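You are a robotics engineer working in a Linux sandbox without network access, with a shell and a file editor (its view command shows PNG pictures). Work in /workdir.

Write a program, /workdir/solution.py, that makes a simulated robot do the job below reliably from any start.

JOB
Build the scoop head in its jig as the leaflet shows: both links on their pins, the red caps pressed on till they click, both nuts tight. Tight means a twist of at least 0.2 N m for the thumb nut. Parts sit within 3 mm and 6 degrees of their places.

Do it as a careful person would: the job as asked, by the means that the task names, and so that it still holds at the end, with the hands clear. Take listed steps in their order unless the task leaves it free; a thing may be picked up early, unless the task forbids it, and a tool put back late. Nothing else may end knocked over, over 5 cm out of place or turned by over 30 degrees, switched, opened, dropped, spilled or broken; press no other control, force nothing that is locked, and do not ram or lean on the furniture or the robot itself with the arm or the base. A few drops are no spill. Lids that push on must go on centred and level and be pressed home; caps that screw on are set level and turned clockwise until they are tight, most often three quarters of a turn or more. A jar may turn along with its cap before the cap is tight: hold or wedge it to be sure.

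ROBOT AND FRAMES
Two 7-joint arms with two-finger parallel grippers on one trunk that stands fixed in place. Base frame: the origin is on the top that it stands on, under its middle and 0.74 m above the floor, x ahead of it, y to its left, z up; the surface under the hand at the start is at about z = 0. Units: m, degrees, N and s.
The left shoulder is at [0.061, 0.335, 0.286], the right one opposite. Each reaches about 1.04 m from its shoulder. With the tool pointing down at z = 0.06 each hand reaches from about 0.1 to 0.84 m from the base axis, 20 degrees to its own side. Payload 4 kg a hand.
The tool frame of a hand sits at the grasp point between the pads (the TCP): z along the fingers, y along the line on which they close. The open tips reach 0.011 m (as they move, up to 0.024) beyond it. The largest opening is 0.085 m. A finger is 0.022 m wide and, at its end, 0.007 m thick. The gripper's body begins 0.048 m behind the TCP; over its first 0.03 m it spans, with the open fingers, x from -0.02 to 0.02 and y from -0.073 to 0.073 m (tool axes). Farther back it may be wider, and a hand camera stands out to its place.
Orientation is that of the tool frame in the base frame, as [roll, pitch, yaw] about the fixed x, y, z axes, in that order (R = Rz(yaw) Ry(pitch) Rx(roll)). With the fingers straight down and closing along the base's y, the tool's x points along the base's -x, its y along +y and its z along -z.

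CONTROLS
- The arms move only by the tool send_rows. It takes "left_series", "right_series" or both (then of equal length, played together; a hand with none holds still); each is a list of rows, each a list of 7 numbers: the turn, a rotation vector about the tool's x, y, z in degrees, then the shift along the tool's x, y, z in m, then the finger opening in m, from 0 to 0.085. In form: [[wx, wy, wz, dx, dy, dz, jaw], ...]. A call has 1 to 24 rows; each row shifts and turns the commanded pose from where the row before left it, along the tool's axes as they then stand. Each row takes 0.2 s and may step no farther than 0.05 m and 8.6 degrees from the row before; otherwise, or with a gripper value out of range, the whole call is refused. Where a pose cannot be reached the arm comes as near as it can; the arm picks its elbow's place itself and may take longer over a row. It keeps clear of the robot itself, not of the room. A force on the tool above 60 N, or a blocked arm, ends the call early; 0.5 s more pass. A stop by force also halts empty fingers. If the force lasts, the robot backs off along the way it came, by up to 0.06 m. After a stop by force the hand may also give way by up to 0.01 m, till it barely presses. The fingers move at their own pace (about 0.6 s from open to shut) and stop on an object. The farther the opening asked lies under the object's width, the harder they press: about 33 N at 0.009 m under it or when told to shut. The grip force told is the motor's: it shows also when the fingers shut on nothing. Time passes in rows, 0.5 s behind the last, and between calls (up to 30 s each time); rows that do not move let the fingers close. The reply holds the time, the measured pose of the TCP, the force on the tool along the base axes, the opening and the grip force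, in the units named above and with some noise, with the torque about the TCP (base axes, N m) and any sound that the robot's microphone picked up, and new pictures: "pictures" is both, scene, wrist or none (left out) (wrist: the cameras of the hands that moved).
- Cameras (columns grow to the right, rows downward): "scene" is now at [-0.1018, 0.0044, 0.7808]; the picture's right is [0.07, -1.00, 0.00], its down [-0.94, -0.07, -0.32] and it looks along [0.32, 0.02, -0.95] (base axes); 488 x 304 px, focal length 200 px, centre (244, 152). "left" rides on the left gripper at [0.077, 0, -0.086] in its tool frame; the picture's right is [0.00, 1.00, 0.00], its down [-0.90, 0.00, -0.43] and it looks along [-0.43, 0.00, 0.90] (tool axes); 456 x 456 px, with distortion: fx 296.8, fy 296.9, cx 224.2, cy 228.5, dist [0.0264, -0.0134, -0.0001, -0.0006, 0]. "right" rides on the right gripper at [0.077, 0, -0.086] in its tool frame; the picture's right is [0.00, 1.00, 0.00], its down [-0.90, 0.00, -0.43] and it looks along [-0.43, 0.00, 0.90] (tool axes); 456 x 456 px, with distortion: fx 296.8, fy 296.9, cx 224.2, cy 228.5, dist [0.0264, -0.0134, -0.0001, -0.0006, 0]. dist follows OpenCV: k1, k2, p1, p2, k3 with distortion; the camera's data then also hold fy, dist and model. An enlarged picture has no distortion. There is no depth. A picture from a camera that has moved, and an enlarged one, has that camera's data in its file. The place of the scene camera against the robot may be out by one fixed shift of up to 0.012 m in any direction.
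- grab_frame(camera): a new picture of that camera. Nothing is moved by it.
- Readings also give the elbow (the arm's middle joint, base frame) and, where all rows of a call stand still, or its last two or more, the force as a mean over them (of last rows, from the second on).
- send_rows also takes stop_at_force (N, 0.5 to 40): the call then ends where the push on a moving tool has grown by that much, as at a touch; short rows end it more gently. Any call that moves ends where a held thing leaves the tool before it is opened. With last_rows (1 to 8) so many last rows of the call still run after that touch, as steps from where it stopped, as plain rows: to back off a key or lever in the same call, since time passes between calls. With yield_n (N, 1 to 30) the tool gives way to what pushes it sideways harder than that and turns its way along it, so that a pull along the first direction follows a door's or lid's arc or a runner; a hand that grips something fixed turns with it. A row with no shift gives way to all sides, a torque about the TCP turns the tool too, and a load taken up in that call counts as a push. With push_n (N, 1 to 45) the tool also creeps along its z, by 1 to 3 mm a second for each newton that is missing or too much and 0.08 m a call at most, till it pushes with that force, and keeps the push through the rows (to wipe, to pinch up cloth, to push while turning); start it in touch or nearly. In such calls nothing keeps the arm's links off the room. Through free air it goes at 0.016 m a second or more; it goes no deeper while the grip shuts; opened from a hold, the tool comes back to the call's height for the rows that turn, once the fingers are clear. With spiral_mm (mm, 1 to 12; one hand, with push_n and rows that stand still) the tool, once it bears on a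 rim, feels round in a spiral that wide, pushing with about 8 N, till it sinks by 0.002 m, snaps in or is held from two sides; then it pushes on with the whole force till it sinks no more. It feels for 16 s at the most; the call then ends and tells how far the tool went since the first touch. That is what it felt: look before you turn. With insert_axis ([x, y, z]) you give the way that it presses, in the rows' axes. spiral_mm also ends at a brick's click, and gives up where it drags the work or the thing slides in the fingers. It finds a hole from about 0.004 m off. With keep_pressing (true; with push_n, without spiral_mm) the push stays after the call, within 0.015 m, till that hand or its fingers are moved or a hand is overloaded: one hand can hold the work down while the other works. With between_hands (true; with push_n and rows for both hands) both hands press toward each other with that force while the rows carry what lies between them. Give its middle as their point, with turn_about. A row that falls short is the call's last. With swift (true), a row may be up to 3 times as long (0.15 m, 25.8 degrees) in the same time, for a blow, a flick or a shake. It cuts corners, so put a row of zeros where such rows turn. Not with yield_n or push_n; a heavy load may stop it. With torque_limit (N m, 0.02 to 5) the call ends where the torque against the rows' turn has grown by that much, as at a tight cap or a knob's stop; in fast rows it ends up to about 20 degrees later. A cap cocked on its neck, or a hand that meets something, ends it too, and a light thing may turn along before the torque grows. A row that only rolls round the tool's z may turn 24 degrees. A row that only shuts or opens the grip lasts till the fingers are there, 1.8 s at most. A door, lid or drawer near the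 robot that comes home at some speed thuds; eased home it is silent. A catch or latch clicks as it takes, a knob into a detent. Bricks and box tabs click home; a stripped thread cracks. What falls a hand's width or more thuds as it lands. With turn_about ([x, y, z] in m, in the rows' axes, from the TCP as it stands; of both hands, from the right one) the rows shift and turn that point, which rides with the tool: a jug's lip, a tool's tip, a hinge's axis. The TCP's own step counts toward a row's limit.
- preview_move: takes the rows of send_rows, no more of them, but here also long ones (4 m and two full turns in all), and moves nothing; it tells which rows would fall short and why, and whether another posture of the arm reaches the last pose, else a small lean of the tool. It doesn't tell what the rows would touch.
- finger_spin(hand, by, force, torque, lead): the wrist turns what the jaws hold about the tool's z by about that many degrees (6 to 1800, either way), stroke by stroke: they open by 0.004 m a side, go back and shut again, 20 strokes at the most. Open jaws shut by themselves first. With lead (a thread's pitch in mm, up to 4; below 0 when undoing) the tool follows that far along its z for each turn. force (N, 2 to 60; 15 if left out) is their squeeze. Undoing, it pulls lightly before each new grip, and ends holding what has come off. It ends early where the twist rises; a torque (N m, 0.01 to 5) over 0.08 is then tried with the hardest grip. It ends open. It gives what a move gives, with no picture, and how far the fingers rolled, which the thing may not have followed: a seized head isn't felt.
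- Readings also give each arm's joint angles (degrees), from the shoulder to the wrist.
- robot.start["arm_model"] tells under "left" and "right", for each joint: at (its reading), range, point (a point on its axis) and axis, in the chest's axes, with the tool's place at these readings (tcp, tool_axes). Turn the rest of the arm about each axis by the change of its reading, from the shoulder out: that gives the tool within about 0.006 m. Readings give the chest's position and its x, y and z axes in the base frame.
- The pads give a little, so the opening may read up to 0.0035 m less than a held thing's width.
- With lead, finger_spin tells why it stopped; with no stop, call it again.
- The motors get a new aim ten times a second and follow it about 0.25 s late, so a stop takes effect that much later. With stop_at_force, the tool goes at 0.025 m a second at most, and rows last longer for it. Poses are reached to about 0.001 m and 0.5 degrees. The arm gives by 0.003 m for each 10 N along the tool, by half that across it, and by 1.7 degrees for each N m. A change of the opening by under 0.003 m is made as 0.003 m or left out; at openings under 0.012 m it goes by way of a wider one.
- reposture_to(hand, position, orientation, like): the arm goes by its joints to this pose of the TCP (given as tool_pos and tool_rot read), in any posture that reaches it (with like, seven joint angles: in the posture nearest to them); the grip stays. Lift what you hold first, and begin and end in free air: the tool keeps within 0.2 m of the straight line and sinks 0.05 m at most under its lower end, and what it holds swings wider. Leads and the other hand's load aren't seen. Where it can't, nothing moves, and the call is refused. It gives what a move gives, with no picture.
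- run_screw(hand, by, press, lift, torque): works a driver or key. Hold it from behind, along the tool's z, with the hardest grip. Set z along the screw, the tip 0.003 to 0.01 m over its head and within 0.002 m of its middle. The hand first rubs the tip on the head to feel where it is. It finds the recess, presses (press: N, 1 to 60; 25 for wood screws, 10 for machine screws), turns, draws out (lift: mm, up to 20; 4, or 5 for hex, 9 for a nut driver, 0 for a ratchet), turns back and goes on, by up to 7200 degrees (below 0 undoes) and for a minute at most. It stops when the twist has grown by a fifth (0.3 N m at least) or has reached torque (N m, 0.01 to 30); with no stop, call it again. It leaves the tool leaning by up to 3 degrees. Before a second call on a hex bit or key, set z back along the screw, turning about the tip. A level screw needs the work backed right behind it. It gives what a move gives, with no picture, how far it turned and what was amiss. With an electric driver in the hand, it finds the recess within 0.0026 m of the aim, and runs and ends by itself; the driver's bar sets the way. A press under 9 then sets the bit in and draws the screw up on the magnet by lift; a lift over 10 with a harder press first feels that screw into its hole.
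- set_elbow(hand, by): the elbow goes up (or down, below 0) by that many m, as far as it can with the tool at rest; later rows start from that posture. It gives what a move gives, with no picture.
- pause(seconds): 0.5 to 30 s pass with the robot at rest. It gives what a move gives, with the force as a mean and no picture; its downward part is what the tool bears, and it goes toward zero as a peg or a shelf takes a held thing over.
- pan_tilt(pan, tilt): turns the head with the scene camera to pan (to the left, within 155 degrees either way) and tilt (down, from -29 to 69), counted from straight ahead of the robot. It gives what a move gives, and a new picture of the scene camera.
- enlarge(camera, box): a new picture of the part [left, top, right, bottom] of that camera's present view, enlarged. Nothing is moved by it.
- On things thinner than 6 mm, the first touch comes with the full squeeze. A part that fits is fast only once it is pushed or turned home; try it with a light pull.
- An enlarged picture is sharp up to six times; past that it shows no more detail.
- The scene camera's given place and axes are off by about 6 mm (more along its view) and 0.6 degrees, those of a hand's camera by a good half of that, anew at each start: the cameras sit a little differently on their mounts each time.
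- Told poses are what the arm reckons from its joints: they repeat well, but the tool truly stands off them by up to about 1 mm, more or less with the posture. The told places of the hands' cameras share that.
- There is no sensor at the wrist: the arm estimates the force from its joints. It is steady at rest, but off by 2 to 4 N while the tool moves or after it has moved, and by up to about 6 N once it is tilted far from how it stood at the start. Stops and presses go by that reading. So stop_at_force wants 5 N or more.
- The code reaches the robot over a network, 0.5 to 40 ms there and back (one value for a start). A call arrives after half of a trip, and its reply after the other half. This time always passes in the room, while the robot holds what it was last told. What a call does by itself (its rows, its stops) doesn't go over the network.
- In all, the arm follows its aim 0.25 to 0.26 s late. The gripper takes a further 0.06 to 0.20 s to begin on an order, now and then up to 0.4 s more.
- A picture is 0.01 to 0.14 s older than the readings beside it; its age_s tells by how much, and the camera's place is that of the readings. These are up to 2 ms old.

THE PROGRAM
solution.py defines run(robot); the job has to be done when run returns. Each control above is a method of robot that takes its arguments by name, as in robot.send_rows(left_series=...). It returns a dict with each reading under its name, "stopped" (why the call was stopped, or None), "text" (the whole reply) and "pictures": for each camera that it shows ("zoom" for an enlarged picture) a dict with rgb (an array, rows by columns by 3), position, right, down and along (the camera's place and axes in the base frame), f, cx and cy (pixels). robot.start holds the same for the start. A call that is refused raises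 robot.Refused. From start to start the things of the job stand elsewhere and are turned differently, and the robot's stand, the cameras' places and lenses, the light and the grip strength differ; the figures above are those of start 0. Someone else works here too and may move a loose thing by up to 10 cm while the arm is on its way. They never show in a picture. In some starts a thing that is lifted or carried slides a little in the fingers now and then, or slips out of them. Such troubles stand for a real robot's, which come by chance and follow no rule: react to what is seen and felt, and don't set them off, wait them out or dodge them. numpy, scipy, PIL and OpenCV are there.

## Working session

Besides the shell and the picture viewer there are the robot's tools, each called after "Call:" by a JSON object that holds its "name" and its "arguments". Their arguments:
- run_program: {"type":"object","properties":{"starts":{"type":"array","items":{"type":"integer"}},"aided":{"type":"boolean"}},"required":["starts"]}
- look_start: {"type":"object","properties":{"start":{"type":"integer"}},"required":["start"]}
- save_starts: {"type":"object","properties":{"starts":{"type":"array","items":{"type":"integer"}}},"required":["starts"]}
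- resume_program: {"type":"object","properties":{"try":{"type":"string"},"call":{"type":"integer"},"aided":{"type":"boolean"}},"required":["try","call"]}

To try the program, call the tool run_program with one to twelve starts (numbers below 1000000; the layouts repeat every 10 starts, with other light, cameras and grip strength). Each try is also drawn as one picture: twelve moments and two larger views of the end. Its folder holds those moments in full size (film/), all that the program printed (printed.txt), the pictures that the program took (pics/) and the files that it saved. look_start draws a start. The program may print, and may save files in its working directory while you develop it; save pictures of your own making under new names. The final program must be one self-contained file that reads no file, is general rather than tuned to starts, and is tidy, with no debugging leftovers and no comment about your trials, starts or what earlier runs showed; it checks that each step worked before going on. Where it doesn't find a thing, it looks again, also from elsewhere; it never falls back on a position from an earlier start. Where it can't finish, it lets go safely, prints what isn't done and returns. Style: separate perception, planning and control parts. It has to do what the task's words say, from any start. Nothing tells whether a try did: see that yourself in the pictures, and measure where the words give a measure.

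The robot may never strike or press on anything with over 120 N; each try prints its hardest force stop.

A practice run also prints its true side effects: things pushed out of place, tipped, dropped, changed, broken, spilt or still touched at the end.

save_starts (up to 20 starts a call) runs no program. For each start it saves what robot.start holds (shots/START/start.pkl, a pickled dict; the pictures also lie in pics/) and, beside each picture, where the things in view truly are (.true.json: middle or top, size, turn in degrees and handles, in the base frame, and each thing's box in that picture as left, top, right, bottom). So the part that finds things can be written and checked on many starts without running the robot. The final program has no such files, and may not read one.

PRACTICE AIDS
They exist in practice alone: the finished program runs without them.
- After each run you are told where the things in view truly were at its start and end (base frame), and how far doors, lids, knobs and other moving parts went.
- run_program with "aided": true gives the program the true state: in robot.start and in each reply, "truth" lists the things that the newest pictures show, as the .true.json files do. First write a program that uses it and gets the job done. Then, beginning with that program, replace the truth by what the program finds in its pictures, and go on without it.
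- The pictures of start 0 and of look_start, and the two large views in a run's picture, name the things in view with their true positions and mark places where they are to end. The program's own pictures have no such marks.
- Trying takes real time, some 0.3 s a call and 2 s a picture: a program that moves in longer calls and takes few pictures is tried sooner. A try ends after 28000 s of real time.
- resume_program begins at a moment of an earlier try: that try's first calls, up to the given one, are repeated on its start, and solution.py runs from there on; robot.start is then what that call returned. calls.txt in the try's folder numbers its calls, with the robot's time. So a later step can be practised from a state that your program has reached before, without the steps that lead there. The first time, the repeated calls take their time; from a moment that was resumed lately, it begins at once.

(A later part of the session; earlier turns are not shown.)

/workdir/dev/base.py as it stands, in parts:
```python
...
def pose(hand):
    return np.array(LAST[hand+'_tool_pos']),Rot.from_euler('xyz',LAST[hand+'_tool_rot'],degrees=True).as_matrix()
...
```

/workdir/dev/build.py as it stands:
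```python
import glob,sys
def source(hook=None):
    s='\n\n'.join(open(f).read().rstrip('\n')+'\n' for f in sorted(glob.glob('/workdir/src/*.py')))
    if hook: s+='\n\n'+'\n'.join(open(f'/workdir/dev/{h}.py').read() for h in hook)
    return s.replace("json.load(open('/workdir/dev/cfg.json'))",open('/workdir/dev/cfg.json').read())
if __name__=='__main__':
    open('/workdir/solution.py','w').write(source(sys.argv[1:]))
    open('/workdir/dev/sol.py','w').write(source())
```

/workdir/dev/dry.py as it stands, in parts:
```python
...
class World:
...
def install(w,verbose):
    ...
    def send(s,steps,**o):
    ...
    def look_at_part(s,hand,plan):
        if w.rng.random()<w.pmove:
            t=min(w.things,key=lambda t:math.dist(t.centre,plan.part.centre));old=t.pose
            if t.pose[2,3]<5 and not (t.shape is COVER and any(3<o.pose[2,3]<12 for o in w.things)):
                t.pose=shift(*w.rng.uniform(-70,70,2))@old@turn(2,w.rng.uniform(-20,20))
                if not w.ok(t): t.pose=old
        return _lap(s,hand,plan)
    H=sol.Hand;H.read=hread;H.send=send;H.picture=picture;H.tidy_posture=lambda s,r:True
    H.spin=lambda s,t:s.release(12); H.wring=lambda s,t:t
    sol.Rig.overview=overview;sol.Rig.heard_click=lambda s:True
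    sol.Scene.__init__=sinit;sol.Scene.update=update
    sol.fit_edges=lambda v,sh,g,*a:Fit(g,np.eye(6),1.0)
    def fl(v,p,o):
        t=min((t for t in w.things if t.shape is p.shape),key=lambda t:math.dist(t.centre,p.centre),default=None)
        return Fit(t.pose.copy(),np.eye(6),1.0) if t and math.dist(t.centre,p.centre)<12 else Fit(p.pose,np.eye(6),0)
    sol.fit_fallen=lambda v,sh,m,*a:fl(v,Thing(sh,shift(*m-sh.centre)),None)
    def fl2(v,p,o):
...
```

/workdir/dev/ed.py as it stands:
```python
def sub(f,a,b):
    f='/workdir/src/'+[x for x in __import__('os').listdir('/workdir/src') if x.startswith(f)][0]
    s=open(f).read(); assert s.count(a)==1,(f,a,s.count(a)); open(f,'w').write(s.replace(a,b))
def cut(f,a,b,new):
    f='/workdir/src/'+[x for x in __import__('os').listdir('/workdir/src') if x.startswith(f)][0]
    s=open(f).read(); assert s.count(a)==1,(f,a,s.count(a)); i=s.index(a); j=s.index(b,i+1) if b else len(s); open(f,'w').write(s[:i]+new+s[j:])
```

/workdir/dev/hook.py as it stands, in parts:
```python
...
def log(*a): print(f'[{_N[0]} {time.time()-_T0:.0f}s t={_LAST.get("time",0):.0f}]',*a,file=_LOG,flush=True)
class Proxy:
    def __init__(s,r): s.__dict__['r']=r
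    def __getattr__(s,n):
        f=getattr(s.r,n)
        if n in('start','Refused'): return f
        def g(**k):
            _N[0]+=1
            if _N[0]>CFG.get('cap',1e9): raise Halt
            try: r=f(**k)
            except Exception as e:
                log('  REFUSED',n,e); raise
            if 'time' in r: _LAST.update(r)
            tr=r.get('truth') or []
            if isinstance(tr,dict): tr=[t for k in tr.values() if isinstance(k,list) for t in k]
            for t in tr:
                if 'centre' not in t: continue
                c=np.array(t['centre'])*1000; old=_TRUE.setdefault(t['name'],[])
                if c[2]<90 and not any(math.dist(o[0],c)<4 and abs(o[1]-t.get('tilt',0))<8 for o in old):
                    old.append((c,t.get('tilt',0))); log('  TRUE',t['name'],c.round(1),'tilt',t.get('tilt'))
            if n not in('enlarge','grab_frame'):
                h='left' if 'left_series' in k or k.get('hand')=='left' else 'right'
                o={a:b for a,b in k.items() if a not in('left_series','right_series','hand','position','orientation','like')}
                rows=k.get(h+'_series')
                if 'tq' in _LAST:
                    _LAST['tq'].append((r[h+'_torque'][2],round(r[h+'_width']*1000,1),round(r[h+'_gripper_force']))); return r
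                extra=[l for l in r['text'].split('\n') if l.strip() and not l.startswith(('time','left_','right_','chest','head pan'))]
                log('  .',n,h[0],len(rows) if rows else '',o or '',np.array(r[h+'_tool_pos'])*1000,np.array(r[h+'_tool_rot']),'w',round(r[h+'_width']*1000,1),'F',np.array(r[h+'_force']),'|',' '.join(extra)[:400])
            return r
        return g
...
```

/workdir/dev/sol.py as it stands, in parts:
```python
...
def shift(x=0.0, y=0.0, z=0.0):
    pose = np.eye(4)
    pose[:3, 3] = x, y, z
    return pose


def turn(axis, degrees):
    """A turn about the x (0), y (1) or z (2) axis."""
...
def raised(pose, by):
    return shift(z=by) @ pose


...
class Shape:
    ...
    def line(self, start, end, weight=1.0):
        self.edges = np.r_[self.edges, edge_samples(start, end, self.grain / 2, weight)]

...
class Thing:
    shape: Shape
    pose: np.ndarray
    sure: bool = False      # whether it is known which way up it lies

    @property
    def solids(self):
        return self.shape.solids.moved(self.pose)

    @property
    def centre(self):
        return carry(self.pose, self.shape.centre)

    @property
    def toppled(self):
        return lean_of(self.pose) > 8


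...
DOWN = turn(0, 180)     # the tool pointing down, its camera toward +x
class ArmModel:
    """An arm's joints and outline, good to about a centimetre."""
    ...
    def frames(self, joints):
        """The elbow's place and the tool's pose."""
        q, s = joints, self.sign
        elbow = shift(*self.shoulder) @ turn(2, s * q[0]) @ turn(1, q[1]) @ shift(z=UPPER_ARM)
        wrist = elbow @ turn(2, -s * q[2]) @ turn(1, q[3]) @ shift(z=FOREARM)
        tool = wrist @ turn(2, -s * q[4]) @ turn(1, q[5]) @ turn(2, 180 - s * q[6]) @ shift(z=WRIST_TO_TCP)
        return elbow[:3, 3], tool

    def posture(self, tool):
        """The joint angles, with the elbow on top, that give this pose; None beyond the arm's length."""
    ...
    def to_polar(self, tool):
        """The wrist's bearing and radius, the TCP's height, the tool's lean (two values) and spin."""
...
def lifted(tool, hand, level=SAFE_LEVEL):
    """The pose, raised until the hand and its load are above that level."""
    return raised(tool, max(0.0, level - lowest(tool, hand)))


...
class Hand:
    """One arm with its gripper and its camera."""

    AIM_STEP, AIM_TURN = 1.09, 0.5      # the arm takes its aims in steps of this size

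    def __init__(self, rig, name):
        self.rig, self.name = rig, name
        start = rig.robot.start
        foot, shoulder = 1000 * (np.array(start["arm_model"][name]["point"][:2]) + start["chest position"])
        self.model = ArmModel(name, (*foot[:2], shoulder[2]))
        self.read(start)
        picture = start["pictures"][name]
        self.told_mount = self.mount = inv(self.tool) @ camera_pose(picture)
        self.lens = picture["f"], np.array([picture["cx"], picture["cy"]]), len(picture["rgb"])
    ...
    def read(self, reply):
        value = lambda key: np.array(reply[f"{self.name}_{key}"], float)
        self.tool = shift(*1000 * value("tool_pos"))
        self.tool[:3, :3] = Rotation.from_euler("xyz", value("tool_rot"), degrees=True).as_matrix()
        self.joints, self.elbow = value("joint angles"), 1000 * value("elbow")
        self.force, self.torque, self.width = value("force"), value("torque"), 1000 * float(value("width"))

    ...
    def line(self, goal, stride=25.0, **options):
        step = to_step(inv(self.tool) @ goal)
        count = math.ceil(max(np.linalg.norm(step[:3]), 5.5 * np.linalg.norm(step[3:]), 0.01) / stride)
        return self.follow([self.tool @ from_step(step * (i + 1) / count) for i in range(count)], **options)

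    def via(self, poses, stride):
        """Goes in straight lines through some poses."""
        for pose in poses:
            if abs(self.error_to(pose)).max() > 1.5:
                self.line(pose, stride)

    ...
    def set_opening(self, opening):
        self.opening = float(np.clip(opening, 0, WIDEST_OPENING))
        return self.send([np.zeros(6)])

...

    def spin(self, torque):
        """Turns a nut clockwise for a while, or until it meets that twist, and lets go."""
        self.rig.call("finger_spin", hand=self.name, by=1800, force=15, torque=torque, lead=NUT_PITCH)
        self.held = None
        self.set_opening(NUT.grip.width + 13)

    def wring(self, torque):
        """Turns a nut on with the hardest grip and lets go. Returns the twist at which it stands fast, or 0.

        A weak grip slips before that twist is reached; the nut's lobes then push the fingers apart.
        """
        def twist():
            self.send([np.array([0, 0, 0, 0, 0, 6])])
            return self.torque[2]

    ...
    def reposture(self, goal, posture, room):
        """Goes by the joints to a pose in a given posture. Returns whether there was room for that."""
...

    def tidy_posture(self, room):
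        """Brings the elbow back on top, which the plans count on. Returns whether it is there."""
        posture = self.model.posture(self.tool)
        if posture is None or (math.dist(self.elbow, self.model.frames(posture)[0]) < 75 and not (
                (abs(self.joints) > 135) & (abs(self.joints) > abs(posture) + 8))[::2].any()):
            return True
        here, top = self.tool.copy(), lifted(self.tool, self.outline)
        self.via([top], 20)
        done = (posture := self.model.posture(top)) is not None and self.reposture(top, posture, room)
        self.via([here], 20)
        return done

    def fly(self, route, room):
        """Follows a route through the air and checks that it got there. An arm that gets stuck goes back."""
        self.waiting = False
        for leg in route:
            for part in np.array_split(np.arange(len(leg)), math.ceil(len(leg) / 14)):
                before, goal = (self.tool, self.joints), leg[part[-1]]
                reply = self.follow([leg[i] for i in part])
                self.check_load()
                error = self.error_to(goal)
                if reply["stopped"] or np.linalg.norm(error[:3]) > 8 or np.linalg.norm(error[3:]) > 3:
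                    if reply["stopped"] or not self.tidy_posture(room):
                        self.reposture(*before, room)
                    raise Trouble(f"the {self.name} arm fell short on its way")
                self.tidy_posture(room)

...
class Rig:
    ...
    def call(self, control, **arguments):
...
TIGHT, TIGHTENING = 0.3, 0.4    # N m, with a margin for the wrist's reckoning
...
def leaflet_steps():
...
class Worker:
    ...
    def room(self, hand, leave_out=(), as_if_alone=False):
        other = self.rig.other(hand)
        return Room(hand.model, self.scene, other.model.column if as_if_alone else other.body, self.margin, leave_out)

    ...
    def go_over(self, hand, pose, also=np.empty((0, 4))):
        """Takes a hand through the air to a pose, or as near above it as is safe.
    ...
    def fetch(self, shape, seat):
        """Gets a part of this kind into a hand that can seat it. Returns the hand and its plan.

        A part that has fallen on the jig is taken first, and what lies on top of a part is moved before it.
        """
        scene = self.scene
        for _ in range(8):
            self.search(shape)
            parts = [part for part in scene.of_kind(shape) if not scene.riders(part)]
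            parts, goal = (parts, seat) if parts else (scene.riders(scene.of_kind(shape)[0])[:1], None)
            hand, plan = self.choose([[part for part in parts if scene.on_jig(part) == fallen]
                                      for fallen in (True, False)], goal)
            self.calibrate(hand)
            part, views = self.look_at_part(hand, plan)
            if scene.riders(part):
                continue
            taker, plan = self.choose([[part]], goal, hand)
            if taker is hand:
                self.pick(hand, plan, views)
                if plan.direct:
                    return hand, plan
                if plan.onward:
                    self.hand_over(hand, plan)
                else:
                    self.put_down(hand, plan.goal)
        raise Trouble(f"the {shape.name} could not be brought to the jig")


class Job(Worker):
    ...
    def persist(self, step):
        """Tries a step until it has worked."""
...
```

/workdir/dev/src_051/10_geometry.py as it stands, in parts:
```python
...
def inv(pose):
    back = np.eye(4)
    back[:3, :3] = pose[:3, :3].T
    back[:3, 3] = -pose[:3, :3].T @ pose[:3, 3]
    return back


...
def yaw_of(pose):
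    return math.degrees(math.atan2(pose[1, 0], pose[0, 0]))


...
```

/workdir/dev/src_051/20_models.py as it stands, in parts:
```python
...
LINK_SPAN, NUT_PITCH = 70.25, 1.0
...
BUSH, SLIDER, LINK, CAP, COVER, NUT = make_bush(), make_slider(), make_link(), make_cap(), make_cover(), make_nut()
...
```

View /workdir/pics/a.png

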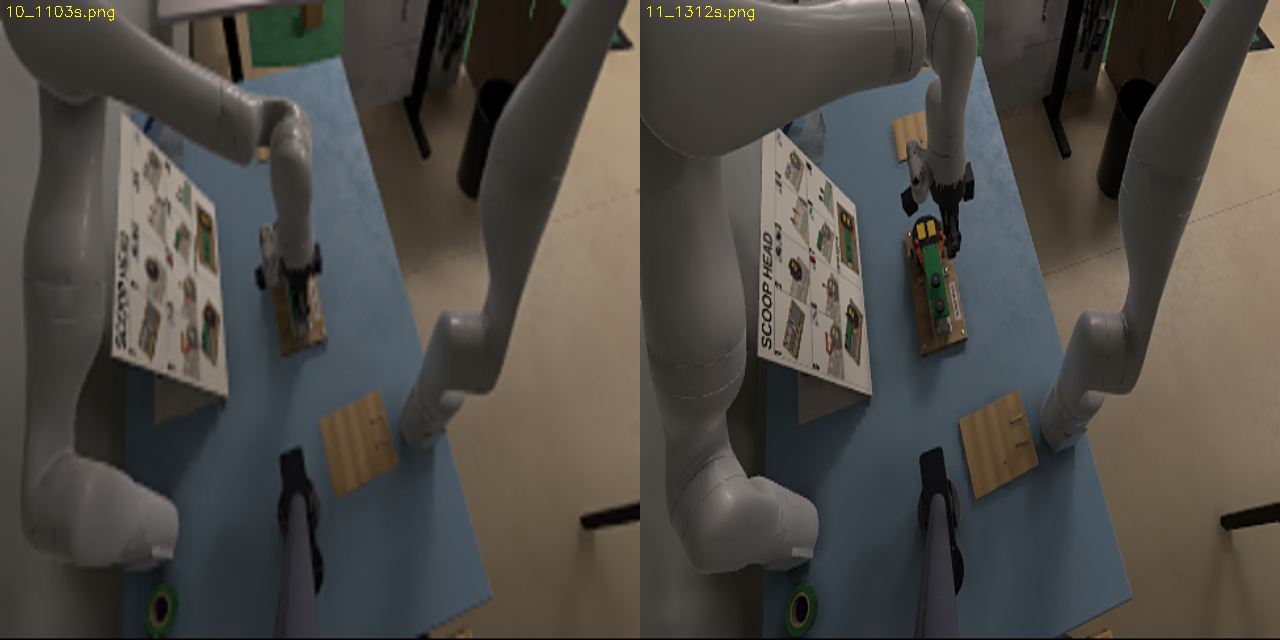

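```bash
cd /workdir; for r in 047_start103 034_start66 025_start42; do echo == $r; n=$(grep -n "leant on" runs/$r/log.txt | head -1 | cut -d: -f1); sed -n "$((n-9)),$((n+2))p" runs/$r/log.txt | grep -v "  fit \|pause" | cut -c1-520; done; sed -n 1,40p dev/off.py
```

```text
== 047_start103
[284 459s t=347]   seen_in_place -> True 2.6s
[284 459s t=347] === STEP right link
[284 459s t=347] search jig
[284 459s t=347] search link
[284 459s t=347] choose  (-12.2,-24.4,61.0 yaw -21.8 lean 0.0)
[284 460s t=347]   choose -> right link at (790.1,-160.6,14.8 yaw 179.5 lean 0.0) grasp (798.8,-160.7,42.9 yaw -0.5 lean 165.0) open 23.4 merit 14 direct False onward False rest 0 goal (598.2,-64.2,0.0 yaw 120.0 lean 0.0) 0.9s
[284 460s t=347] calibrate right
[284 460s t=347] look_at_part right 
[284 460s t=347] make_way left 
[285 465s t=353]   . send_rows l 14  [294.5 311.7 413.9] [-178.9    0.7    1.9] w 17.7 F [ 1.4 -0.7  0.6] | left joints allow a turn about the tool's z of: [250.0, -170.0] the left upper arm leant on something, up to 52 N hardest press of base, trunk or arm so far: 47 N stops so far: 1 stopped in row 14 (left hand): the arm was blocked (upper arm on something outside); the commanded pose is now the measured one
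[285 465s t=353]   !! Trouble the left arm fell short on its way
[285 466s t=353] make_way left 
== 034_start66
[409 443s t=584] make_way right 
[410 445s t=586]   . send_rows r 1  [ 258.8 -677.3  340.8] [-179.9    0.1   29.8] w 8.7 F [1.3 0.9 0.3] | right joints allow a turn about the tool's z of: [270.0, -80.0]
[410 445s t=586]   make_way -> True 2.5s
[411 448s t=589]   . send_rows l 8  [327.7 -38.7 388.6] [161.   -7.4  56.5] w 17.7 F [-0.8  1.1 -0.6] | left joints allow a turn about the tool's z of: [300.0, -60.0]
[412 450s t=592]   . send_rows l 8  [219.7 229.8 548.1] [169.2 -12.2  51.3] w 17.7 F [-0.4  2.2 -0.1] | left joints allow a turn about the tool's z of: [280.0, -140.0]
[413 453s t=595]   . send_rows l 10  [178.  448.6 219.4] [155.3   0.3  60.4] w 17.7 F [-1.4 -1.8  0.4] | left joints allow a turn about the tool's z of: [0.0, -140.0]
[415 455s t=596]   update 0.3 s slider 96,-97,1; cap 155,-42,-1; nut 175,32,-0; cap 665,-250,-1; nut 501,-342,9; board 131,139,-4; link 93,107,14; board 569,-496,-1; nut 185,577,20; link 510,-491,14; nut 509,-361,0; cover 473,-335,-1
[415 455s t=596]   suspects 415 0.0 s []
[416 459s t=600]   . send_rows l 13  [217.5 377.4 224.2] [163.   -9.1  -4.9] w 17.7 F [-0.7  3.5 -1.6] | left joints allow a turn about the tool's z of: [10.0, -230.0] the left upper arm leant on something, up to 38 N stops so far: 1 stopped in row 10 (left hand): the arm was blocked (upper arm on something outside); the commanded pose is now the measured one
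[417 462s t=603]   . send_rows r 10  [ 581.5 -624.8  276.9] [171.2  -9.6  14.7] w 8.7 F [-0.4 -0.4  0.1] | right joints allow a turn about the tool's z of: [260.0, -160.0] stops so far: 1
[418 465s t=606]   . send_rows r 9  [ 833.2 -355.5  221. ] [179.9 -25.2   0.3] w 8.7 F [0.1 0.4 2.8] | right joints allow a turn about the tool's z of: [200.0, -180.0] stops so far: 1
== 025_start42
[322 634s t=428]   . send_rows r 7  [-125.9 -194.1  262.3] [-161.6   28.1  151.5] w 17.7 F [-0.8 -0.7  1.1] | right joints allow a turn about the tool's z of: [210.0, -190.0]
[323 637s t=431]   . send_rows r 12  [-305.2  -59.6  222.6] [-155.     0.  -119.7] w 17.7 F [-1.  -1.2  1.4] | right joints allow a turn about the tool's z of: [310.0, -60.0]
[324 638s t=431]   update 0.1 s nut 272,-207,13; nut 69,-21,14; nut 815,157,25; board 502,451,-1; nut 467,230,1; board -138,-97,0; cover 109,-80,1
[324 639s t=431] make_way left 
[325 642s t=434]   . send_rows l 1  [365.4 587.8 339.3] [-179.9    0.   -49.9] w 20.0 F [ 0.  -1.3  1.5] | left joints allow a turn about the tool's z of: [80.0, -320.0]
[325 642s t=434]   make_way -> True 2.8s
[326 645s t=437]   . send_rows r 11  [-184.6 -198.3  384.9] [-180.     0.3  -39.4] w 17.7 F [-0.2 -0.6  0.7] | right joints allow a turn about the tool's z of: [360.0, 0.0]
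[327 649s t=440]   . send_rows r 12  [ 31.2 -66.9 355.3] [-176.4   -4.3 -134. ] w 17.7 F [-0.9 -0.7  0.6] | right joints allow a turn about the tool's z of: [300.0, -40.0]
[328 653s t=442]   . send_rows r 11  [ 237.3 -149.2  329.2] [-169.9   -2.9  138.8] w 17.7 F [-0.7 -0.4  0.6] | right joints allow a turn about the tool's z of: [270.0, -70.0]
[329 659s t=448]   . send_rows r 8  [ 320.8 -166.8  249.4] [164.   -8.6 171.1] w 17.7 F [1.5 0.  2. ] | right joints allow a turn about the tool's z of: [340.0, -120.0] the right upper arm leant on something, up to 33 N stops so far: 1 stopped in row 8 (right hand): the arm was blocked (upper arm on something outside); the commanded pose is now the measured one
[330 663s t=450]   . send_rows l 8  [419.8 258.8 276.2] [168.6  -6.9 -54.8] w 20.0 F [0.6 0.2 0.4] | left joints allow a turn about the tool's z of: [110.0, -290.0] stops so far: 1
[331 667s t=452]   . send_rows l 7  [251.7  36.9 223. ] [154.9   0.  -59.9] w 20.0 F [-0.1 -0.3  1.2] | left joints allow a turn about the tool's z of: [240.0, -260.0] stops so far: 1
"""offline helpers"""
import pickle,sys,time,numpy as np,cv2
sys.path.insert(0,'/workdir/dev')
from sol import *
np.set_printoptions(precision=1,suppress=True,linewidth=200,legacy='1.25')
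def tool_of(r,h):
    T=shift(*np.array(r[h+'_tool_pos'])*1000);T[:3,:3]=Rotation.from_euler('xyz',r[h+'_tool_rot'],degrees=True).as_matrix();return T
def cam_of(p):
    T=shift(*np.array(p['position'])*1000);U,_,V=np.linalg.svd(np.array([p['right'],p['down'],p['along']]).T);T[:3,:3]=U@V;return T
ARMS={h:ArmModel(h,(60,y,286)) for h,y in(('left',330),('right',-330))}
def robot_balls(st):
    b=[MAST]
    for h,a in ARMS.items():
        T=tool_of(st,h);b+=[a.column,a.limb_balls(T,np.array(st[h+'_elbow'])*1000),carry_balls(T,hand_balls(st[h+'_width']*1000))]
    return np.concatenate(b)
def mosaic(s):
    st,t=pickle.load(open(f'/workdir/runs/011_start{s}/tiles.pkl','rb'))
    im=np.vstack([np.hstack([z['rgb'] for z in t[4*r:4*r+4]]) for r in range(4)])
    return st,View(im,cam_of(t[0]),t[0]['f'],(t[0]['cx']-.5,t[0]['cy']-.5),table_colour(im),robot_balls(st)+(0,0,0,8))
PAL=[(BLUE,(60,90,140)),(NEUTRAL,(130,130,130)),(WOOD,(170,130,80)),(PALE,(230,230,230)),(DARK,(20,20,20)),(GREEN,(0,200,0)),(ORANGE,(255,120,0)),(RED,(255,0,0)),(YELLOW,(255,255,0)),(BLOCKED,(90,0,90))]
def flagpic(v):
    o=np.zeros(v.rgb.shape,np.uint8);o[:]=(0,255,255)
    for f,c in PAL:o[v.flags&f>0]=c
    return o
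def draw(v,things,im=None,k=1,col=(255,0,255),label=True):
    if im is None:
        im=cv2.resize(v.rgb,None,fx=k,fy=k,interpolation=cv2.INTER_CUBIC);im=(255*(im/255.)**.7).astype(np.uint8)
    for t in things:
        eye=carry(inv(t.pose),v.eye);e=t.shape.edges_from(eye);e=e[~t.shape.solids.grown(-.15).hide(eye,e[:,:3])]
        for u in v.project(carry(t.pose,e[:,:3])):
            if abs(u).max()<4000: cv2.circle(im,(int(((u[0]+.5)*k-.5)*16),int(((u[1]+.5)*k-.5)*16)),16,col,-1,cv2.LINE_AA,4)
        u=v.project(t.centre)*k
        if label and abs(u).max()<4000: cv2.putText(im,t.shape.name,(int(u[0])+12,int(u[1])-12),0,.5,(255,255,0),1)
    return im
def sheet(ims,out='/workdir/pics/a.png',c=2,w=None):
    ims=[cv2.resize(i,(w,int(w*i.shape[0]/i.shape[1])),interpolation=cv2.INTER_AREA) if w else i for i in ims]
    H=max(i.shape[0] for i in ims);W=max(i.shape[1] for i in ims)
    ims=[np.pad(i,((0,H-i.shape[0]),(0,W-i.shape[1]),(0,0))) for i in ims]
    while len(ims)%c: ims.append(ims[0]*0)
    cv2.imwrite(out,np.vstack([np.hstack(ims[i:i+c]) for i in range(0,len(ims),c)])[...,::-1])
```

```bash
cd /workdir; sed -n 80,140p dev/hook.py; cat dev/cfg.py dev/x1.py; grep -c reposture_to runs/05[12]_*/log.txt | tr '\n' ' '; grep -l set_elbow runs/*/calls.txt | head
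```

```text
        t=time.time(); log(name,*[getattr(x,'name',None) or (desc(x) if isinstance(x,np.ndarray) and x.shape==(4,4) else '') for x in a])
        try: r=f(s,*a,**k)
        except (Trouble,GiveUp) as e:
            if not getattr(e,'logged',0): log('  !!',type(e).__name__,e); e.logged=1
            raise
        x=show(r)
        if x: log(f'  {name} ->',x,f'{time.time()-t:.1f}s')
        return r
    setattr(cls,name,g)
def dplan(r):
    h,p=r; return f'{h.name} {p.part.shape.name} at {desc(p.part.pose)} grasp {desc(p.grasp)} open {p.opening} merit {p.merit:.0f} direct {p.direct} onward {p.onward is not None} rest {lean_of(p.hold.rest):.0f} goal {desc(p.goal)}'
for n in CFG.get('trace',[]):
    if hasattr(Job,n): trace(Job,n,dplan if n=='choose' else lambda r:str(r) if isinstance(r,(bool,float,np.floating)) else '')
_cal=calibrate
def calibrate(m,s):
    r=_cal(m,s); log('  calib',*([to_step(inv(m)@r[0]),desc(r[1]),[to_step(inv(r[1])@t@r[0]@inv(t@m)@f.pose) for t,f in s]] if r else ['FAILED'])); return r
def quiet(name,show):
    f=_G[name]
    def g(*a,**k):
        _QUIET[0]+=1
        try: r=f(*a,**k)
        finally: _QUIET[0]-=1
        if not _QUIET[0]:
            views,shape,guess=show(*a)
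            log('    '+name,shape.name,[v.n for v in views],desc(r.pose),'d',to_step(inv(guess)@r.pose),'sup',round(r.support,2)); overlay(views[0],[Thing(shape,r.pose)],shape.name)
            if CFG.get('views',1): save(name+'_'+shape.name,([v.n for v in views],shape,guess,r.pose))
        return r
    _G[name]=g
quiet('fit_loose',lambda vs,p,o:(vs,p.shape,p.pose))
quiet('fit_fallen',lambda vs,sh,m,*a:(vs[::-1],sh,shift(*m)))
_sus=Scene.suspects
def _s(s,v,sh):
    _QUIET[0]+=1; t=time.time(); r=_sus(s,v,sh); _QUIET[0]-=1
    log('  suspects',v.n,round(time.time()-t,1),'s',[f'{t.centre.round()} {lean_of(t.pose):.0f}' for t in r]); overlay(v,r,'suspects'); return r
Scene.suspects=_s
_fly=Hand.fly; _RNG=np.random.default_rng(); _DROP={}
def _fl(s,route,room):
    if s.held and route and CFG.get('drop') and _LAST.get('step') not in _DROP:
        _DROP[_LAST['step']]=d=(_RNG.random()*100<CFG['drop']) if not CFG.get('only') else any(x in _LAST['step'] for x in CFG['only'].split(','))
        if d:
            P=[p for leg in route for p in leg]; k=int(_RNG.integers(len(P)))+1
            for i in range(0,k,14): s.follow(P[i:min(k,i+14)])
            log('=== INJECT DROP',s.held.shape.name,desc(s.tool))
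            s.set_opening(min(85,s.hold.width+14)); s.set_opening(0); s.check_load()
    return _fly(s,route,room)
Hand.fly=_fl
quiet('fit_held',lambda v,h,t:([v],h.shape,t@h.pose))
quiet('best_fit',lambda vs,sh,gs,*a:(vs,sh,gs[0]))
_do=Job.do
class Halt(BaseException): pass
def _d(s,step):
    save('job_'+step.name,s); log('=== STEP',step.name); _LAST['step']=step.name
    if step.name==CFG.get('stop'): raise Halt
    try: return _do(s,step)
    except (Trouble,GiveUp) as e:
        if not getattr(e,'logged',0): log('  !!',type(e).__name__,e)
        raise
    except Exception:
        log('  !! CRASH',traceback.format_exc()); raise
Job.do=_d
_fin=Job.put_in
import json,sys,subprocess
c=dict(trace='calibrate search look_at_part examine hand_over look_at_load choose pick put_down aim slide_on insert make_way lay_aside press seen_in_place stand_back close_up push_forward drag'.split())
for a in sys.argv[1:]:
    k,v=a.split('=');c[k]=int(v) if v.isdigit() else v
json.dump(c,open('/workdir/dev/cfg.json','w'))
subprocess.run(['python3','/workdir/dev/build.py','hook'])
robot.start.setdefault('pictures',{})['scene']={'rgb':np.zeros((304,488,3))}
for st in leaflet_steps()[9:10]: job.persist(st)
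runs/051_start110/log.txt:16 runs/051_start111/log.txt:17 runs/051_start112/log.txt:55 runs/051_start113/log.txt:84 runs/051_start114/log.txt:11 runs/051_start115/log.txt:20 runs/051_start116/log.txt:14 runs/051_start117/log.txt:16 runs/051_start118/log.txt:18 runs/051_start119/log.txt:11 runs/052_start120/log.txt:17 runs/052_start121/log.txt:12 runs/052_start122/log.txt:32 runs/052_start123/log.txt:18 runs/052_start124/log.txt:15 runs/052_start125/log.txt:23 runs/052_start126/log.txt:9 runs/052_start127/log.txt:18 runs/052_start128/log.txt:14 runs/052_start129/log.txt:6 runs/012_start0/calls.txt
```

```bash
cd /workdir; sed -n 140,200p dev/hook.py; grep -n -i -B2 -A6 "set_elbow" runs/012_start0/solution.py | head -50; grep -n -i "elbow" runs/012_start0/printed.txt | head
```

```text
_fin=Job.put_in
def _f(s,hand,step,seat):
    save('held_'+step.name,(s,hand,step.name,seat))
    if step.name==CFG.get('hold'): raise Halt
    return _fin(s,hand,step,seat)
Job.put_in=_f
_wr=Hand.wring
def _w(s,t):
    _LAST['tq']=[]; r=_wr(s,t); log('  WRING',round(r,2),_LAST.pop('tq')); return r
Hand.wring=_w
_tidy=Hand.tidy_posture
def _t(s,room):
    p=s.model.posture(s.tool)
    if 0: log('    drift',np.round(s.joints-p),'q',np.round(s.joints),'elbow',round(math.dist(s.elbow,s.model.frames(p)[0])))
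    return _tidy(s,room)
Hand.tidy_posture=_t
def run(robot):
    robot=Proxy(robot)
    try:
        if CFG.get('resume'):
            _N[0]=int(os.path.basename(CFG['resume'])[:4]); job=_load(CFG['resume'],robot)
            if isinstance(job,tuple):
                job,hand,name,seat=job; step=[x for x in leaflet_steps() if x.name==name][0]
                _G.update(hand=hand,step=step,seat=seat)
                if not CFG.get('exec'):
                    try: job.put_in(hand,step,seat)
                    except Trouble: job.recover()
        else: job=Job(robot)
        if CFG.get('exec'): exec(open(CFG['exec']).read(),{**_G,'job':job,'robot':robot})
        else: job.run()
    except Halt: print('halt')
    except Exception:
        log(traceback.format_exc()); print(traceback.format_exc()[-500:])
    print('calls',_N[0],'real',round(time.time()-_T0),'sim',_LAST.get('time'))
62-    LAST.update(robot.start)
63-    def q(r,h,t): print(t,r['time'],r[h+'_joint angles'],r[h+'_tool_pos'],r[h+'_tool_rot'],r['stopped'])
64:    r=robot.set_elbow(hand='left',by=0.3);q(r,'left','elbow');LAST.update(r);print(r['text'][:300])
65:    r=mv(robot,'left',[0.25,0.62,0.2],down(180));r=robot.set_elbow(hand='left',by=0.3);q(r,'left','elbow');LAST.update(r)
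66:    r=mv(robot,'left',[0.3,0.1,0.2],down(100));r=robot.set_elbow(hand='left',by=0.1);q(r,'left','elbow');LAST.update(r)
67:    r=mv(robot,'left',[0.35,0.5,0.3],down(100));r=robot.set_elbow(hand='left',by=0.1);q(r,'left','elbow');LAST.update(r)
68-    for c,t in (((-0.25,-0.5,0.55),(-0.05,0,0.45)),((0.0,-0.55,0.75),(-0.05,0,0.6)),((0.38,-0.15,0.5),(-0.05,0,0.45)),((-0.25,-0.35,0.35),(-0.03,0,0.1)),((-0.35,-0.2,0.5),(-0.05,0,0.35))):
69-        p,R=aim(c,t)
70-        if goto(robot,'right',p,R):
71-            z=dict(robot.enlarge(camera='right',box=[0,0,456,456])['pictures']['zoom']);SHOTS.append(z)
72-    dump()
1:elbow 0.8 [14.3, 11.4, 50.6, 92.5, -8.8, 80.4, -142.7] [0.3975, 0.4985, 0.3344] [179.9, 0.0, 180.0] None
10:left_elbow: [0.147, 0.316, 0.6969]
13:elbow 4.0 [-24.2, 14.5, 40.3, 114.6, -11.3, 54.8, -109.8] [0.2496, 0.6193, 0.2004] [180.0, -0.1, 180.0] None
15:elbow 8.0 [32.9, 11.6, -12.6, 115.6, 3.2, 53.0, -147.0] [0.2996, 0.0998, 0.2003] [179.9, 0.1, 99.9] None
17:elbow 12.1 [-9.5, 4.7, 23.0, 103.3, -2.0, 72.4, -66.8] [0.3504, 0.4991, 0.3003] [-180.0, 0.1, 99.9] None
```

```bash
cd /workdir; python3 - <<'EOF'
s=open('dev/hook.py').read()
s=s.replace("""'F',np.array(r[h+'_force']),'|',""","""'F',np.array(r[h+'_force']),'E',_edev(h,r),'q',np.round(r[h+'_joint angles']).astype(int),'|',""")
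s=s.replace("class Proxy:","""def _edev(h,r):
    m=ArmModel(h,(60,330 if h=='left' else -330,286));T=shift(*np.array(r[h+'_tool_pos'])*1000);T[:3,:3]=Rotation.from_euler('xyz',r[h+'_tool_rot'],degrees=True).as_matrix()
    p=m.posture(T);return -1 if p is None else round(math.dist(np.array(r[h+'_elbow'])*1000,m.frames(p)[0]))
class Proxy:""",1)
open('dev/hook.py','w').write(s)
EOF
cat > dev/x1.py <<'EOF'
h=job.rig.hands[0]
h.opening=39
P=shift(300,-73,190)@turn(2,-150)@DOWN
job.go_over(h,P)
for k in range(3):
    job.rig.call("finger_spin",hand='left',by=1800,force=15,torque=0.4,lead=0.01)
    h.set_opening(39)
    h.line(h.tool@turn(2,-90))
    h.line(h.tool@turn(2,90))
job.rig.call("set_elbow",hand='left',by=0.4)
h.line(raised(h.tool,10))
log('tidy',h.tidy_posture(job.room(h)))
h.line(P)
for k in range(3):
    job.rig.call("finger_spin",hand='left',by=100,force=15,torque=0.4,lead=0.01)
    h.line(P)
job.rig.call("finger_spin",hand='left',by=400,force=15,torque=0.4,lead=0.01)
EOF
python3 dev/cfg.py cap=80 exec=/workdir/dev/x1.py views=0
```

```text
(no output)
```

Call:
{"name": "run_program", "arguments": {"starts": [123]}}

```text
start 123: the program ran to its end; ended at 57 s after 39 calls; force stops 0; side effects: none; picture: runs/053_start123/film.png
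truly, at the start (base frame, m): scoop jaw middle [0.269, -0.201, 0.029], turned 71.0 degrees; link middle [0.07, -0.224, 0.019], turned 4.0 degrees; scoop jaw middle [0.571, -0.206, 0.029], turned 73.0 degrees; bush middle [0.913, -0.175, 0.01], turned 119.0 degrees; link middle [0.8, -0.159, 0.019], turned 3.0 degrees; slider middle [0.053, 0.182, 0.009], turned -109.0 degrees; cover plate middle [0.554, 0.072, 0.004], turned -82.0 degrees; thumb nut middle [0.147, -0.186, 0.013], turned -91.0 degrees; pin cap middle [0.749, 0.018, 0.007], turned -41.0 degrees; thumb nut middle [0.662, 0.052, 0.009], turned 161.0 degrees; scoop leaflet middle [0.436, 0.238, 0.133], turned -1.0 degrees; parts board middle [0.797, -0.102, 0.009], turned 3.0 degrees
truly, at the end (base frame, m): scoop jaw middle [0.269, -0.201, 0.029], turned 71.0 degrees; link middle [0.07, -0.224, 0.019], turned 4.0 degrees; scoop jaw middle [0.571, -0.206, 0.029], turned 73.0 degrees; bush middle [0.913, -0.175, 0.01], turned 119.0 degrees; slider middle [0.053, 0.182, 0.009], turned -109.0 degrees; cover plate middle [0.554, 0.072, 0.004], turned -82.0 degrees; thumb nut middle [0.147, -0.186, 0.013], turned -91.0 degrees; pin cap middle [0.749, 0.018, 0.007], turned -41.0 degrees; thumb nut middle [0.662, 0.052, 0.009], turned 161.0 degrees; parts board middle [0.066, -0.167, 0.009], turned 4.0 degrees; scoop leaflet middle [0.436, 0.238, 0.133], turned -1.0 degrees
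calls 39 real 58 sim 57.2
```

```bash
cd /workdir; cut -c1-330 runs/053_start123/log.txt | sed 's/left joints allow a turn about the tool.s z of//' | grep -v "fit \|update"
```

```text
[17 10s t=4]   . send_rows l 7  [299.1 -72.6 189.8] [-179.8    0.1 -150. ] w 39.6 F [0.3 0.  0.7] E 58 q [ 45  30 -22  92  12  60  80] | : [140.0, -320.0]
[18 12s t=6]   . finger_spin l  {'by': 1800, 'force': 15, 'torque': 0.4, 'lead': 0.01} [300.5 -73.3 190.1] [-179.8    0.  -150. ] w 0.0 F [ 0.1 -0.2  0.1] E 59 q [ 44  30 -22  92  12  61  80] | fingers rolled: 0.0 strokes: 0 stopped: the jaws are shut, and hold nothing
[19 14s t=7]   . send_rows l 1  [300.5 -73.2 190.1] [-179.8    0.  -150. ] w 38.9 F [ 0.2 -0.2  0.1] E 59 q [ 44  30 -22  92  12  61  80] | : [140.0, -320.0]
[20 19s t=12]   . send_rows l 20  [300.1 -73.6 190.2] [179.8  -0.2 -60.2] w 38.9 F [-0.4 -0.2  1.4] E 9 q [58 28 -1 92  0 60  1] | : [230.0, -230.0]
[21 22s t=16]   . send_rows l 20  [300.2 -73.2 190.2] [ 179.9    0.  -150.2] w 38.9 F [-0.4 -0.3  0.8] E 61 q [ 44  30 -23  91  13  61  80] | : [140.0, -320.0]
[22 24s t=18]   . finger_spin l  {'by': 1800, 'force': 15, 'torque': 0.4, 'lead': 0.01} [300.2 -73.2 190.2] [ 179.9    0.  -150.2] w 0.0 F [-0.5 -0.3  0.9] E 61 q [ 44  30 -23  91  13  61  80] | fingers rolled: 0.0 strokes: 0 stopped: the jaws are shut, and hold nothing
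[23 25s t=20]   . send_rows l 1  [300.2 -73.2 190.1] [ 179.9    0.  -150.2] w 38.9 F [-0.5 -0.4  0.9] E 61 q [ 44  30 -23  92  13  61  80] | : [140.0, -320.0]
[24 28s t=24]   . send_rows l 20  [300.2 -72.9 189.9] [-179.9   -0.1  -59.9] w 38.9 F [-0.3  0.4  1.3] E 10 q [58 28 -2 92  1 60  0] | : [230.0, -230.0]
[25 31s t=29]   . send_rows l 20  [300.2 -73.1 189.8] [-179.7    0.1 -150. ] w 38.9 F [-0.5 -0.3  1.3] E 62 q [ 44  30 -24  92  14  61  79] | : [140.0, -320.0]
[26 33s t=31]   . finger_spin l  {'by': 1800, 'force': 15, 'torque': 0.4, 'lead': 0.01} [300.2 -73.1 189.7] [-179.7    0.1 -149.9] w 0.0 F [-0.5 -0.2  1.4] E 62 q [ 44  30 -24  92  14  61  79] | fingers rolled: 0.0 strokes: 0 stopped: the jaws are shut, and hold nothing
[27 35s t=32]   . send_rows l 1  [300.2 -73.1 189.7] [-179.7    0.1 -149.9] w 38.9 F [-0.5 -0.3  1.4] E 62 q [ 44  30 -24  92  14  61  79] | : [140.0, -320.0]
[28 38s t=36]   . send_rows l 20  [300.  -72.8 190.2] [-179.9   -0.2  -60.1] w 38.9 F [ 0.2 -0.2  0.7] E 11 q [57 28 -2 92  1 60  0] | : [230.0, -230.0]
[29 42s t=41]   . send_rows l 20  [300.6 -72.6 190.1] [ 179.8   -0.1 -149.9] w 38.9 F [-0.5  0.1  0. ] E 64 q [ 43  30 -24  91  14  61  79] | : [140.0, -320.0]
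[30 43s t=42]   . set_elbow l  {'by': 0.4} [299.7 -72.8 190.2] [ 180.     0.1 -150. ] w 38.9 F [-0.8 -0.2 -0.4] E 29 q [ 53  28 -10  92   5  60  86] | left hand out of reach, approached as far as the arm can: row 1
[31 44s t=43]   . send_rows l 1  [299.6 -72.8 200.2] [ 180.     0.1 -150. ] w 38.9 F [-0.9  0.2 -0.4] E 28 q [ 52  28 -10  91   5  62  86] | : [140.0, -320.0]
[31 44s t=43] tidy True
[32 45s t=44]   . send_rows l 1  [300.3 -73.6 189.9] [ 179.9    0.1 -150. ] w 38.9 F [-0.4  0.8  1.5] E 30 q [ 52  29 -10  92   6  60  86] | : [140.0, -320.0]
[33 48s t=46]   . finger_spin l  {'by': 100, 'force': 15, 'torque': 0.4, 'lead': 0.01} [300.2 -73.7 190. ] [ 179.9    0.1 -150. ] w 0.0 F [-0.4  0.8  1.6] E 29 q [ 52  29 -10  92   6  60  86] | fingers rolled: 0.0 strokes: 0 stopped: the jaws are shut, and hold nothing
[34 49s t=47]   . send_rows l 1  [300.5 -72.6 190. ] [-179.8   -0.3 -150. ] w 38.9 F [-0.3  0.2  0.7] E 30 q [ 52  28 -10  92   5  60  86] | : [140.0, -320.0]
[35 51s t=50]   . finger_spin l  {'by': 100, 'force': 15, 'torque': 0.4, 'lead': 0.01} [300.5 -72.6 189.9] [-179.8   -0.3 -150. ] w 0.0 F [-0.4  0.2  0.7] E 29 q [ 52  28 -10  92   5  60  86] | fingers rolled: 0.0 strokes: 0 stopped: the jaws are shut, and hold nothing
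[36 53s t=51]   . send_rows l 1  [299.9 -72.7 189.7] [ 179.9    0.1 -150. ] w 38.9 F [ 0.  -0.2  1.3] E 29 q [ 52  29 -10  92   6  60  86] | : [140.0, -320.0]
[37 55s t=53]   . finger_spin l  {'by': 100, 'force': 15, 'torque': 0.4, 'lead': 0.01} [299.8 -72.7 189.6] [ 179.9    0.1 -150. ] w 0.0 F [-0.1 -0.1  1.3] E 29 q [ 52  29 -10  92   6  60  86] | fingers rolled: 0.0 strokes: 0 stopped: the jaws are shut, and hold nothing
[38 56s t=54]   . send_rows l 1  [299.8 -72.7 191. ] [ 179.9    0.1 -150. ] w 38.9 F [-0.2  0.2  1.2] E 29 q [ 52  28 -10  92   6  60  86] | : [140.0, -320.0]
[39 58s t=57]   . finger_spin l  {'by': 400, 'force': 15, 'torque': 0.4, 'lead': 0.01} [299.8 -72.7 191. ] [ 179.9    0.1 -150. ] w 0.0 F [-0.1  0.1  1.2] E 29 q [ 52  28 -10  92   6  60  86] | fingers rolled: 0.0 strokes: 0 stopped: the jaws are shut, and hold nothing
```

```bash
cd /workdir; cp -r src dev/src_052; cd dev; cat > _e.py <<'EOF'
from ed import *
sub('60','''    def spin(self, torque):
        """Turns a nut clockwise for a while, or until it meets that twist, and lets go."""
        self.rig.call("finger_spin", hand=self.name, by=1800, force=15, torque=torque, lead=NUT_PITCH)
        self.held = None
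        self.set_opening(NUT.grip.width + 13)
''','''    def spin(self, torque):
        """Turns a nut clockwise by one stroke and lets go. Returns whether it met that twist."""
        by = max(10.0, self.STROKE_END + float(self.model.to_polar(self.tool)[5]))
        reply = self.rig.call("finger_spin", hand=self.name, by=by, force=15, torque=torque, lead=NUT_PITCH)
        self.held, self.opening = None, NUT.grip.width + 13
        return "twist" in (reply["stopped"] or "")

    def wind_back(self, centre):
        """Rolls the open hand to where a stroke starts, and sets it on the axis of that pose."""
        by = self.model.to_polar(self.tool)[5] - self.STROKE_END
        count = max(1, math.ceil(abs(by) / 22))
        self.send([np.array([0, 0, 0, 0, 0, by / count])] * count)
        self.via([centre @ turn(2, yaw_of(inv(centre) @ self.tool))], 10)
''')
sub('60','''    AIM_STEP, AIM_TURN = 1.09, 0.5      # the arm takes its aims in steps of this size
''','''    AIM_STEP, AIM_TURN = 1.09, 0.5      # the arm takes its aims in steps of this size
    STROKE_END = 75.0                   # a wrist that rolls farther from its middle swings the elbow out
''')
cut('60','    def tidy_posture(self, room):','    def fly(self','''    def tidy_posture(self, room):
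        """Brings the elbow back on top, which the plans count on. Returns whether it is there."""
        def elbow_is_off():
            return math.dist(self.elbow, self.model.frames(posture)[0]) > 75

        posture = self.model.posture(self.tool)
        if posture is None:
            return True
        if elbow_is_off():
            self.rig.call("set_elbow", hand=self.name, by=0.3)
        wound_up = ((abs(self.joints) > 135) & (abs(self.joints) > abs(posture) + 8))[::2].any()
        if not (wound_up or elbow_is_off()):
            return True
        here, top = self.tool.copy(), lifted(self.tool, self.outline)
        self.via([top], 20)
        done = (posture := self.model.posture(top)) is not None and self.reposture(top, posture, room)
        self.via([here], 20)
        return done

''')
sub('70','''        for _ in range(8):
            hand.spin(TIGHTENING)
            hand.line(seated @ turn(2, yaw_of(inv(seated) @ hand.tool) - 90))
            if hand.wring(TIGHTENING) >= TIGHT:
                return
''','''        for stroke in range(1, 41):
            met_twist = hand.spin(TIGHTENING)
            hand.wind_back(seated)
            if met_twist or stroke % 5 == 0:
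                if hand.wring(TIGHTENING) >= TIGHT:
                    return
                hand.wind_back(seated)
''')
EOF
python3 _e.py; cd ..; cat > dev/x1.py <<'EOF'
S=leaflet_steps()
for i in (2,3,9,10,11): job.persist(S[i])
EOF
sed -i 's/H.spin=lambda s,t:s.release(12);/H.spin=lambda s,t:(s.release(12),True)[1];/' dev/dry.py
grep -n "def measure_linkage" -A25 src/30_perception.py; grep -n "def yaw_of" -A3 src/10_geometry.py; grep -n "^NUT_\|NUT_PITCH\|COVER_LEVEL\|STUD_TOP" src/20_models.py | head
```

```text
755:    def measure_linkage(self, views, others=Solids()):
756-        """Refits the parts that can still move in the jig: the jaws turn and the slider slides."""
757-        for part in self.fitted.values():
758-            if part.shape in JAWS.values():
759-                fit = self.measure_fitted(views, part, part.pose, firmness(0.1, 0.1, 0.1, 0.03, 0.03, 1.5), others)
760-                part.pose = fit.pose if fit.support > 0.5 else part.pose
761-            elif part.shape is SLIDER:
762-                fits = [self.measure_fitted(views, part, shift(SLIDER_X - lag, 0, BLOCK_TOP),
763-                                            firmness(2, 0.3, 0.1, 0.03, 0.03, 0.3), others) for lag in range(-1, 12, 3)]
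764-                part.pose = max((fit for fit in fits if fit.support > 0.65 and fit.shown > 0.18), default=part,
765-                                key=lambda fit: fit.support - 0.008 * apart(fit.pose, part.pose)).pose
766-
767-
768-def fit_loose(views, part, others):
769-    """Fits a part that lies as it is known to, or else flat on the table or on something low."""
770-    shape, view = part.shape, views[0]
771-    spin = 3 if shape.symmetry else 0.1
772-    if part.sure:
773-        tilt, axes = 2 if part.toppled else 0.1, block_diag(part.pose[:3, :3], np.eye(3))
774-        prior = axes.T @ firmness(2, 2, 0.8, tilt, tilt, spin) @ axes
775-        return fit_edges(views, shape.fallen, part.pose, prior, 3, others)
776-
777-    def in_line(pose):
778-        """The pose, moved until the first view shows it where it shows the part."""
779-        centre = carry(pose, shape.centre)
780-        return shift(*view.ground(view.project(part.centre), centre[2])[0] - centre) @ pose
67:def yaw_of(pose):
68-    return math.degrees(math.atan2(pose[1, 0], pose[0, 0]))
69-
70-
166:STUD_XS, STUD_TOP = (-75.0, -125.0), 97.0
167:PLATE_TOP, BLOCK_TOP, LINK_LEVEL, CAP_LEVEL, COVER_LEVEL, NUT_LEVEL = 21.3, 52.0, 61.0, 69.0, 71.0, 79.0
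170:LINK_SPAN, NUT_PITCH = 70.25, 1.0
191:        shape.pin(x, 0, BLOCK_TOP, STUD_TOP)
```

```bash
cd /workdir/dev; cat > _e.py <<'EOF'
from ed import *
sub('60','''        by = max(10.0, self.STROKE_END + float(self.model.to_polar(self.tool)[5]))
        reply = self.rig.call("finger_spin", hand=self.name, by=by, force=15, torque=torque, lead=NUT_PITCH)
''','''        reply = self.rig.call("finger_spin", hand=self.name, by=max(10.0, self.STROKE_END - self.roll), force=15,
                              torque=torque, lead=NUT_PITCH)
''')
sub('60','''        by = self.model.to_polar(self.tool)[5] - self.STROKE_END
''','''        by = -self.STROKE_END - self.roll
''')
sub('60','''        self.via([centre @ turn(2, yaw_of(inv(centre) @ self.tool))], 10)
''','''        self.line(centre @ turn(2, yaw_of(inv(centre) @ self.tool)))
''')
sub('60','''    @property
    def load(self):''','''    @property
    def roll(self):
        """How far the wrist is rolled clockwise from its middle."""
        return -self.model.sign * float(self.joints[6])

    @property
    def load(self):''')
EOF
python3 _e.py; cd ..; python3 dev/cfg.py cap=500 exec=/workdir/dev/x1.py views=0
```

```text
(no output)
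```

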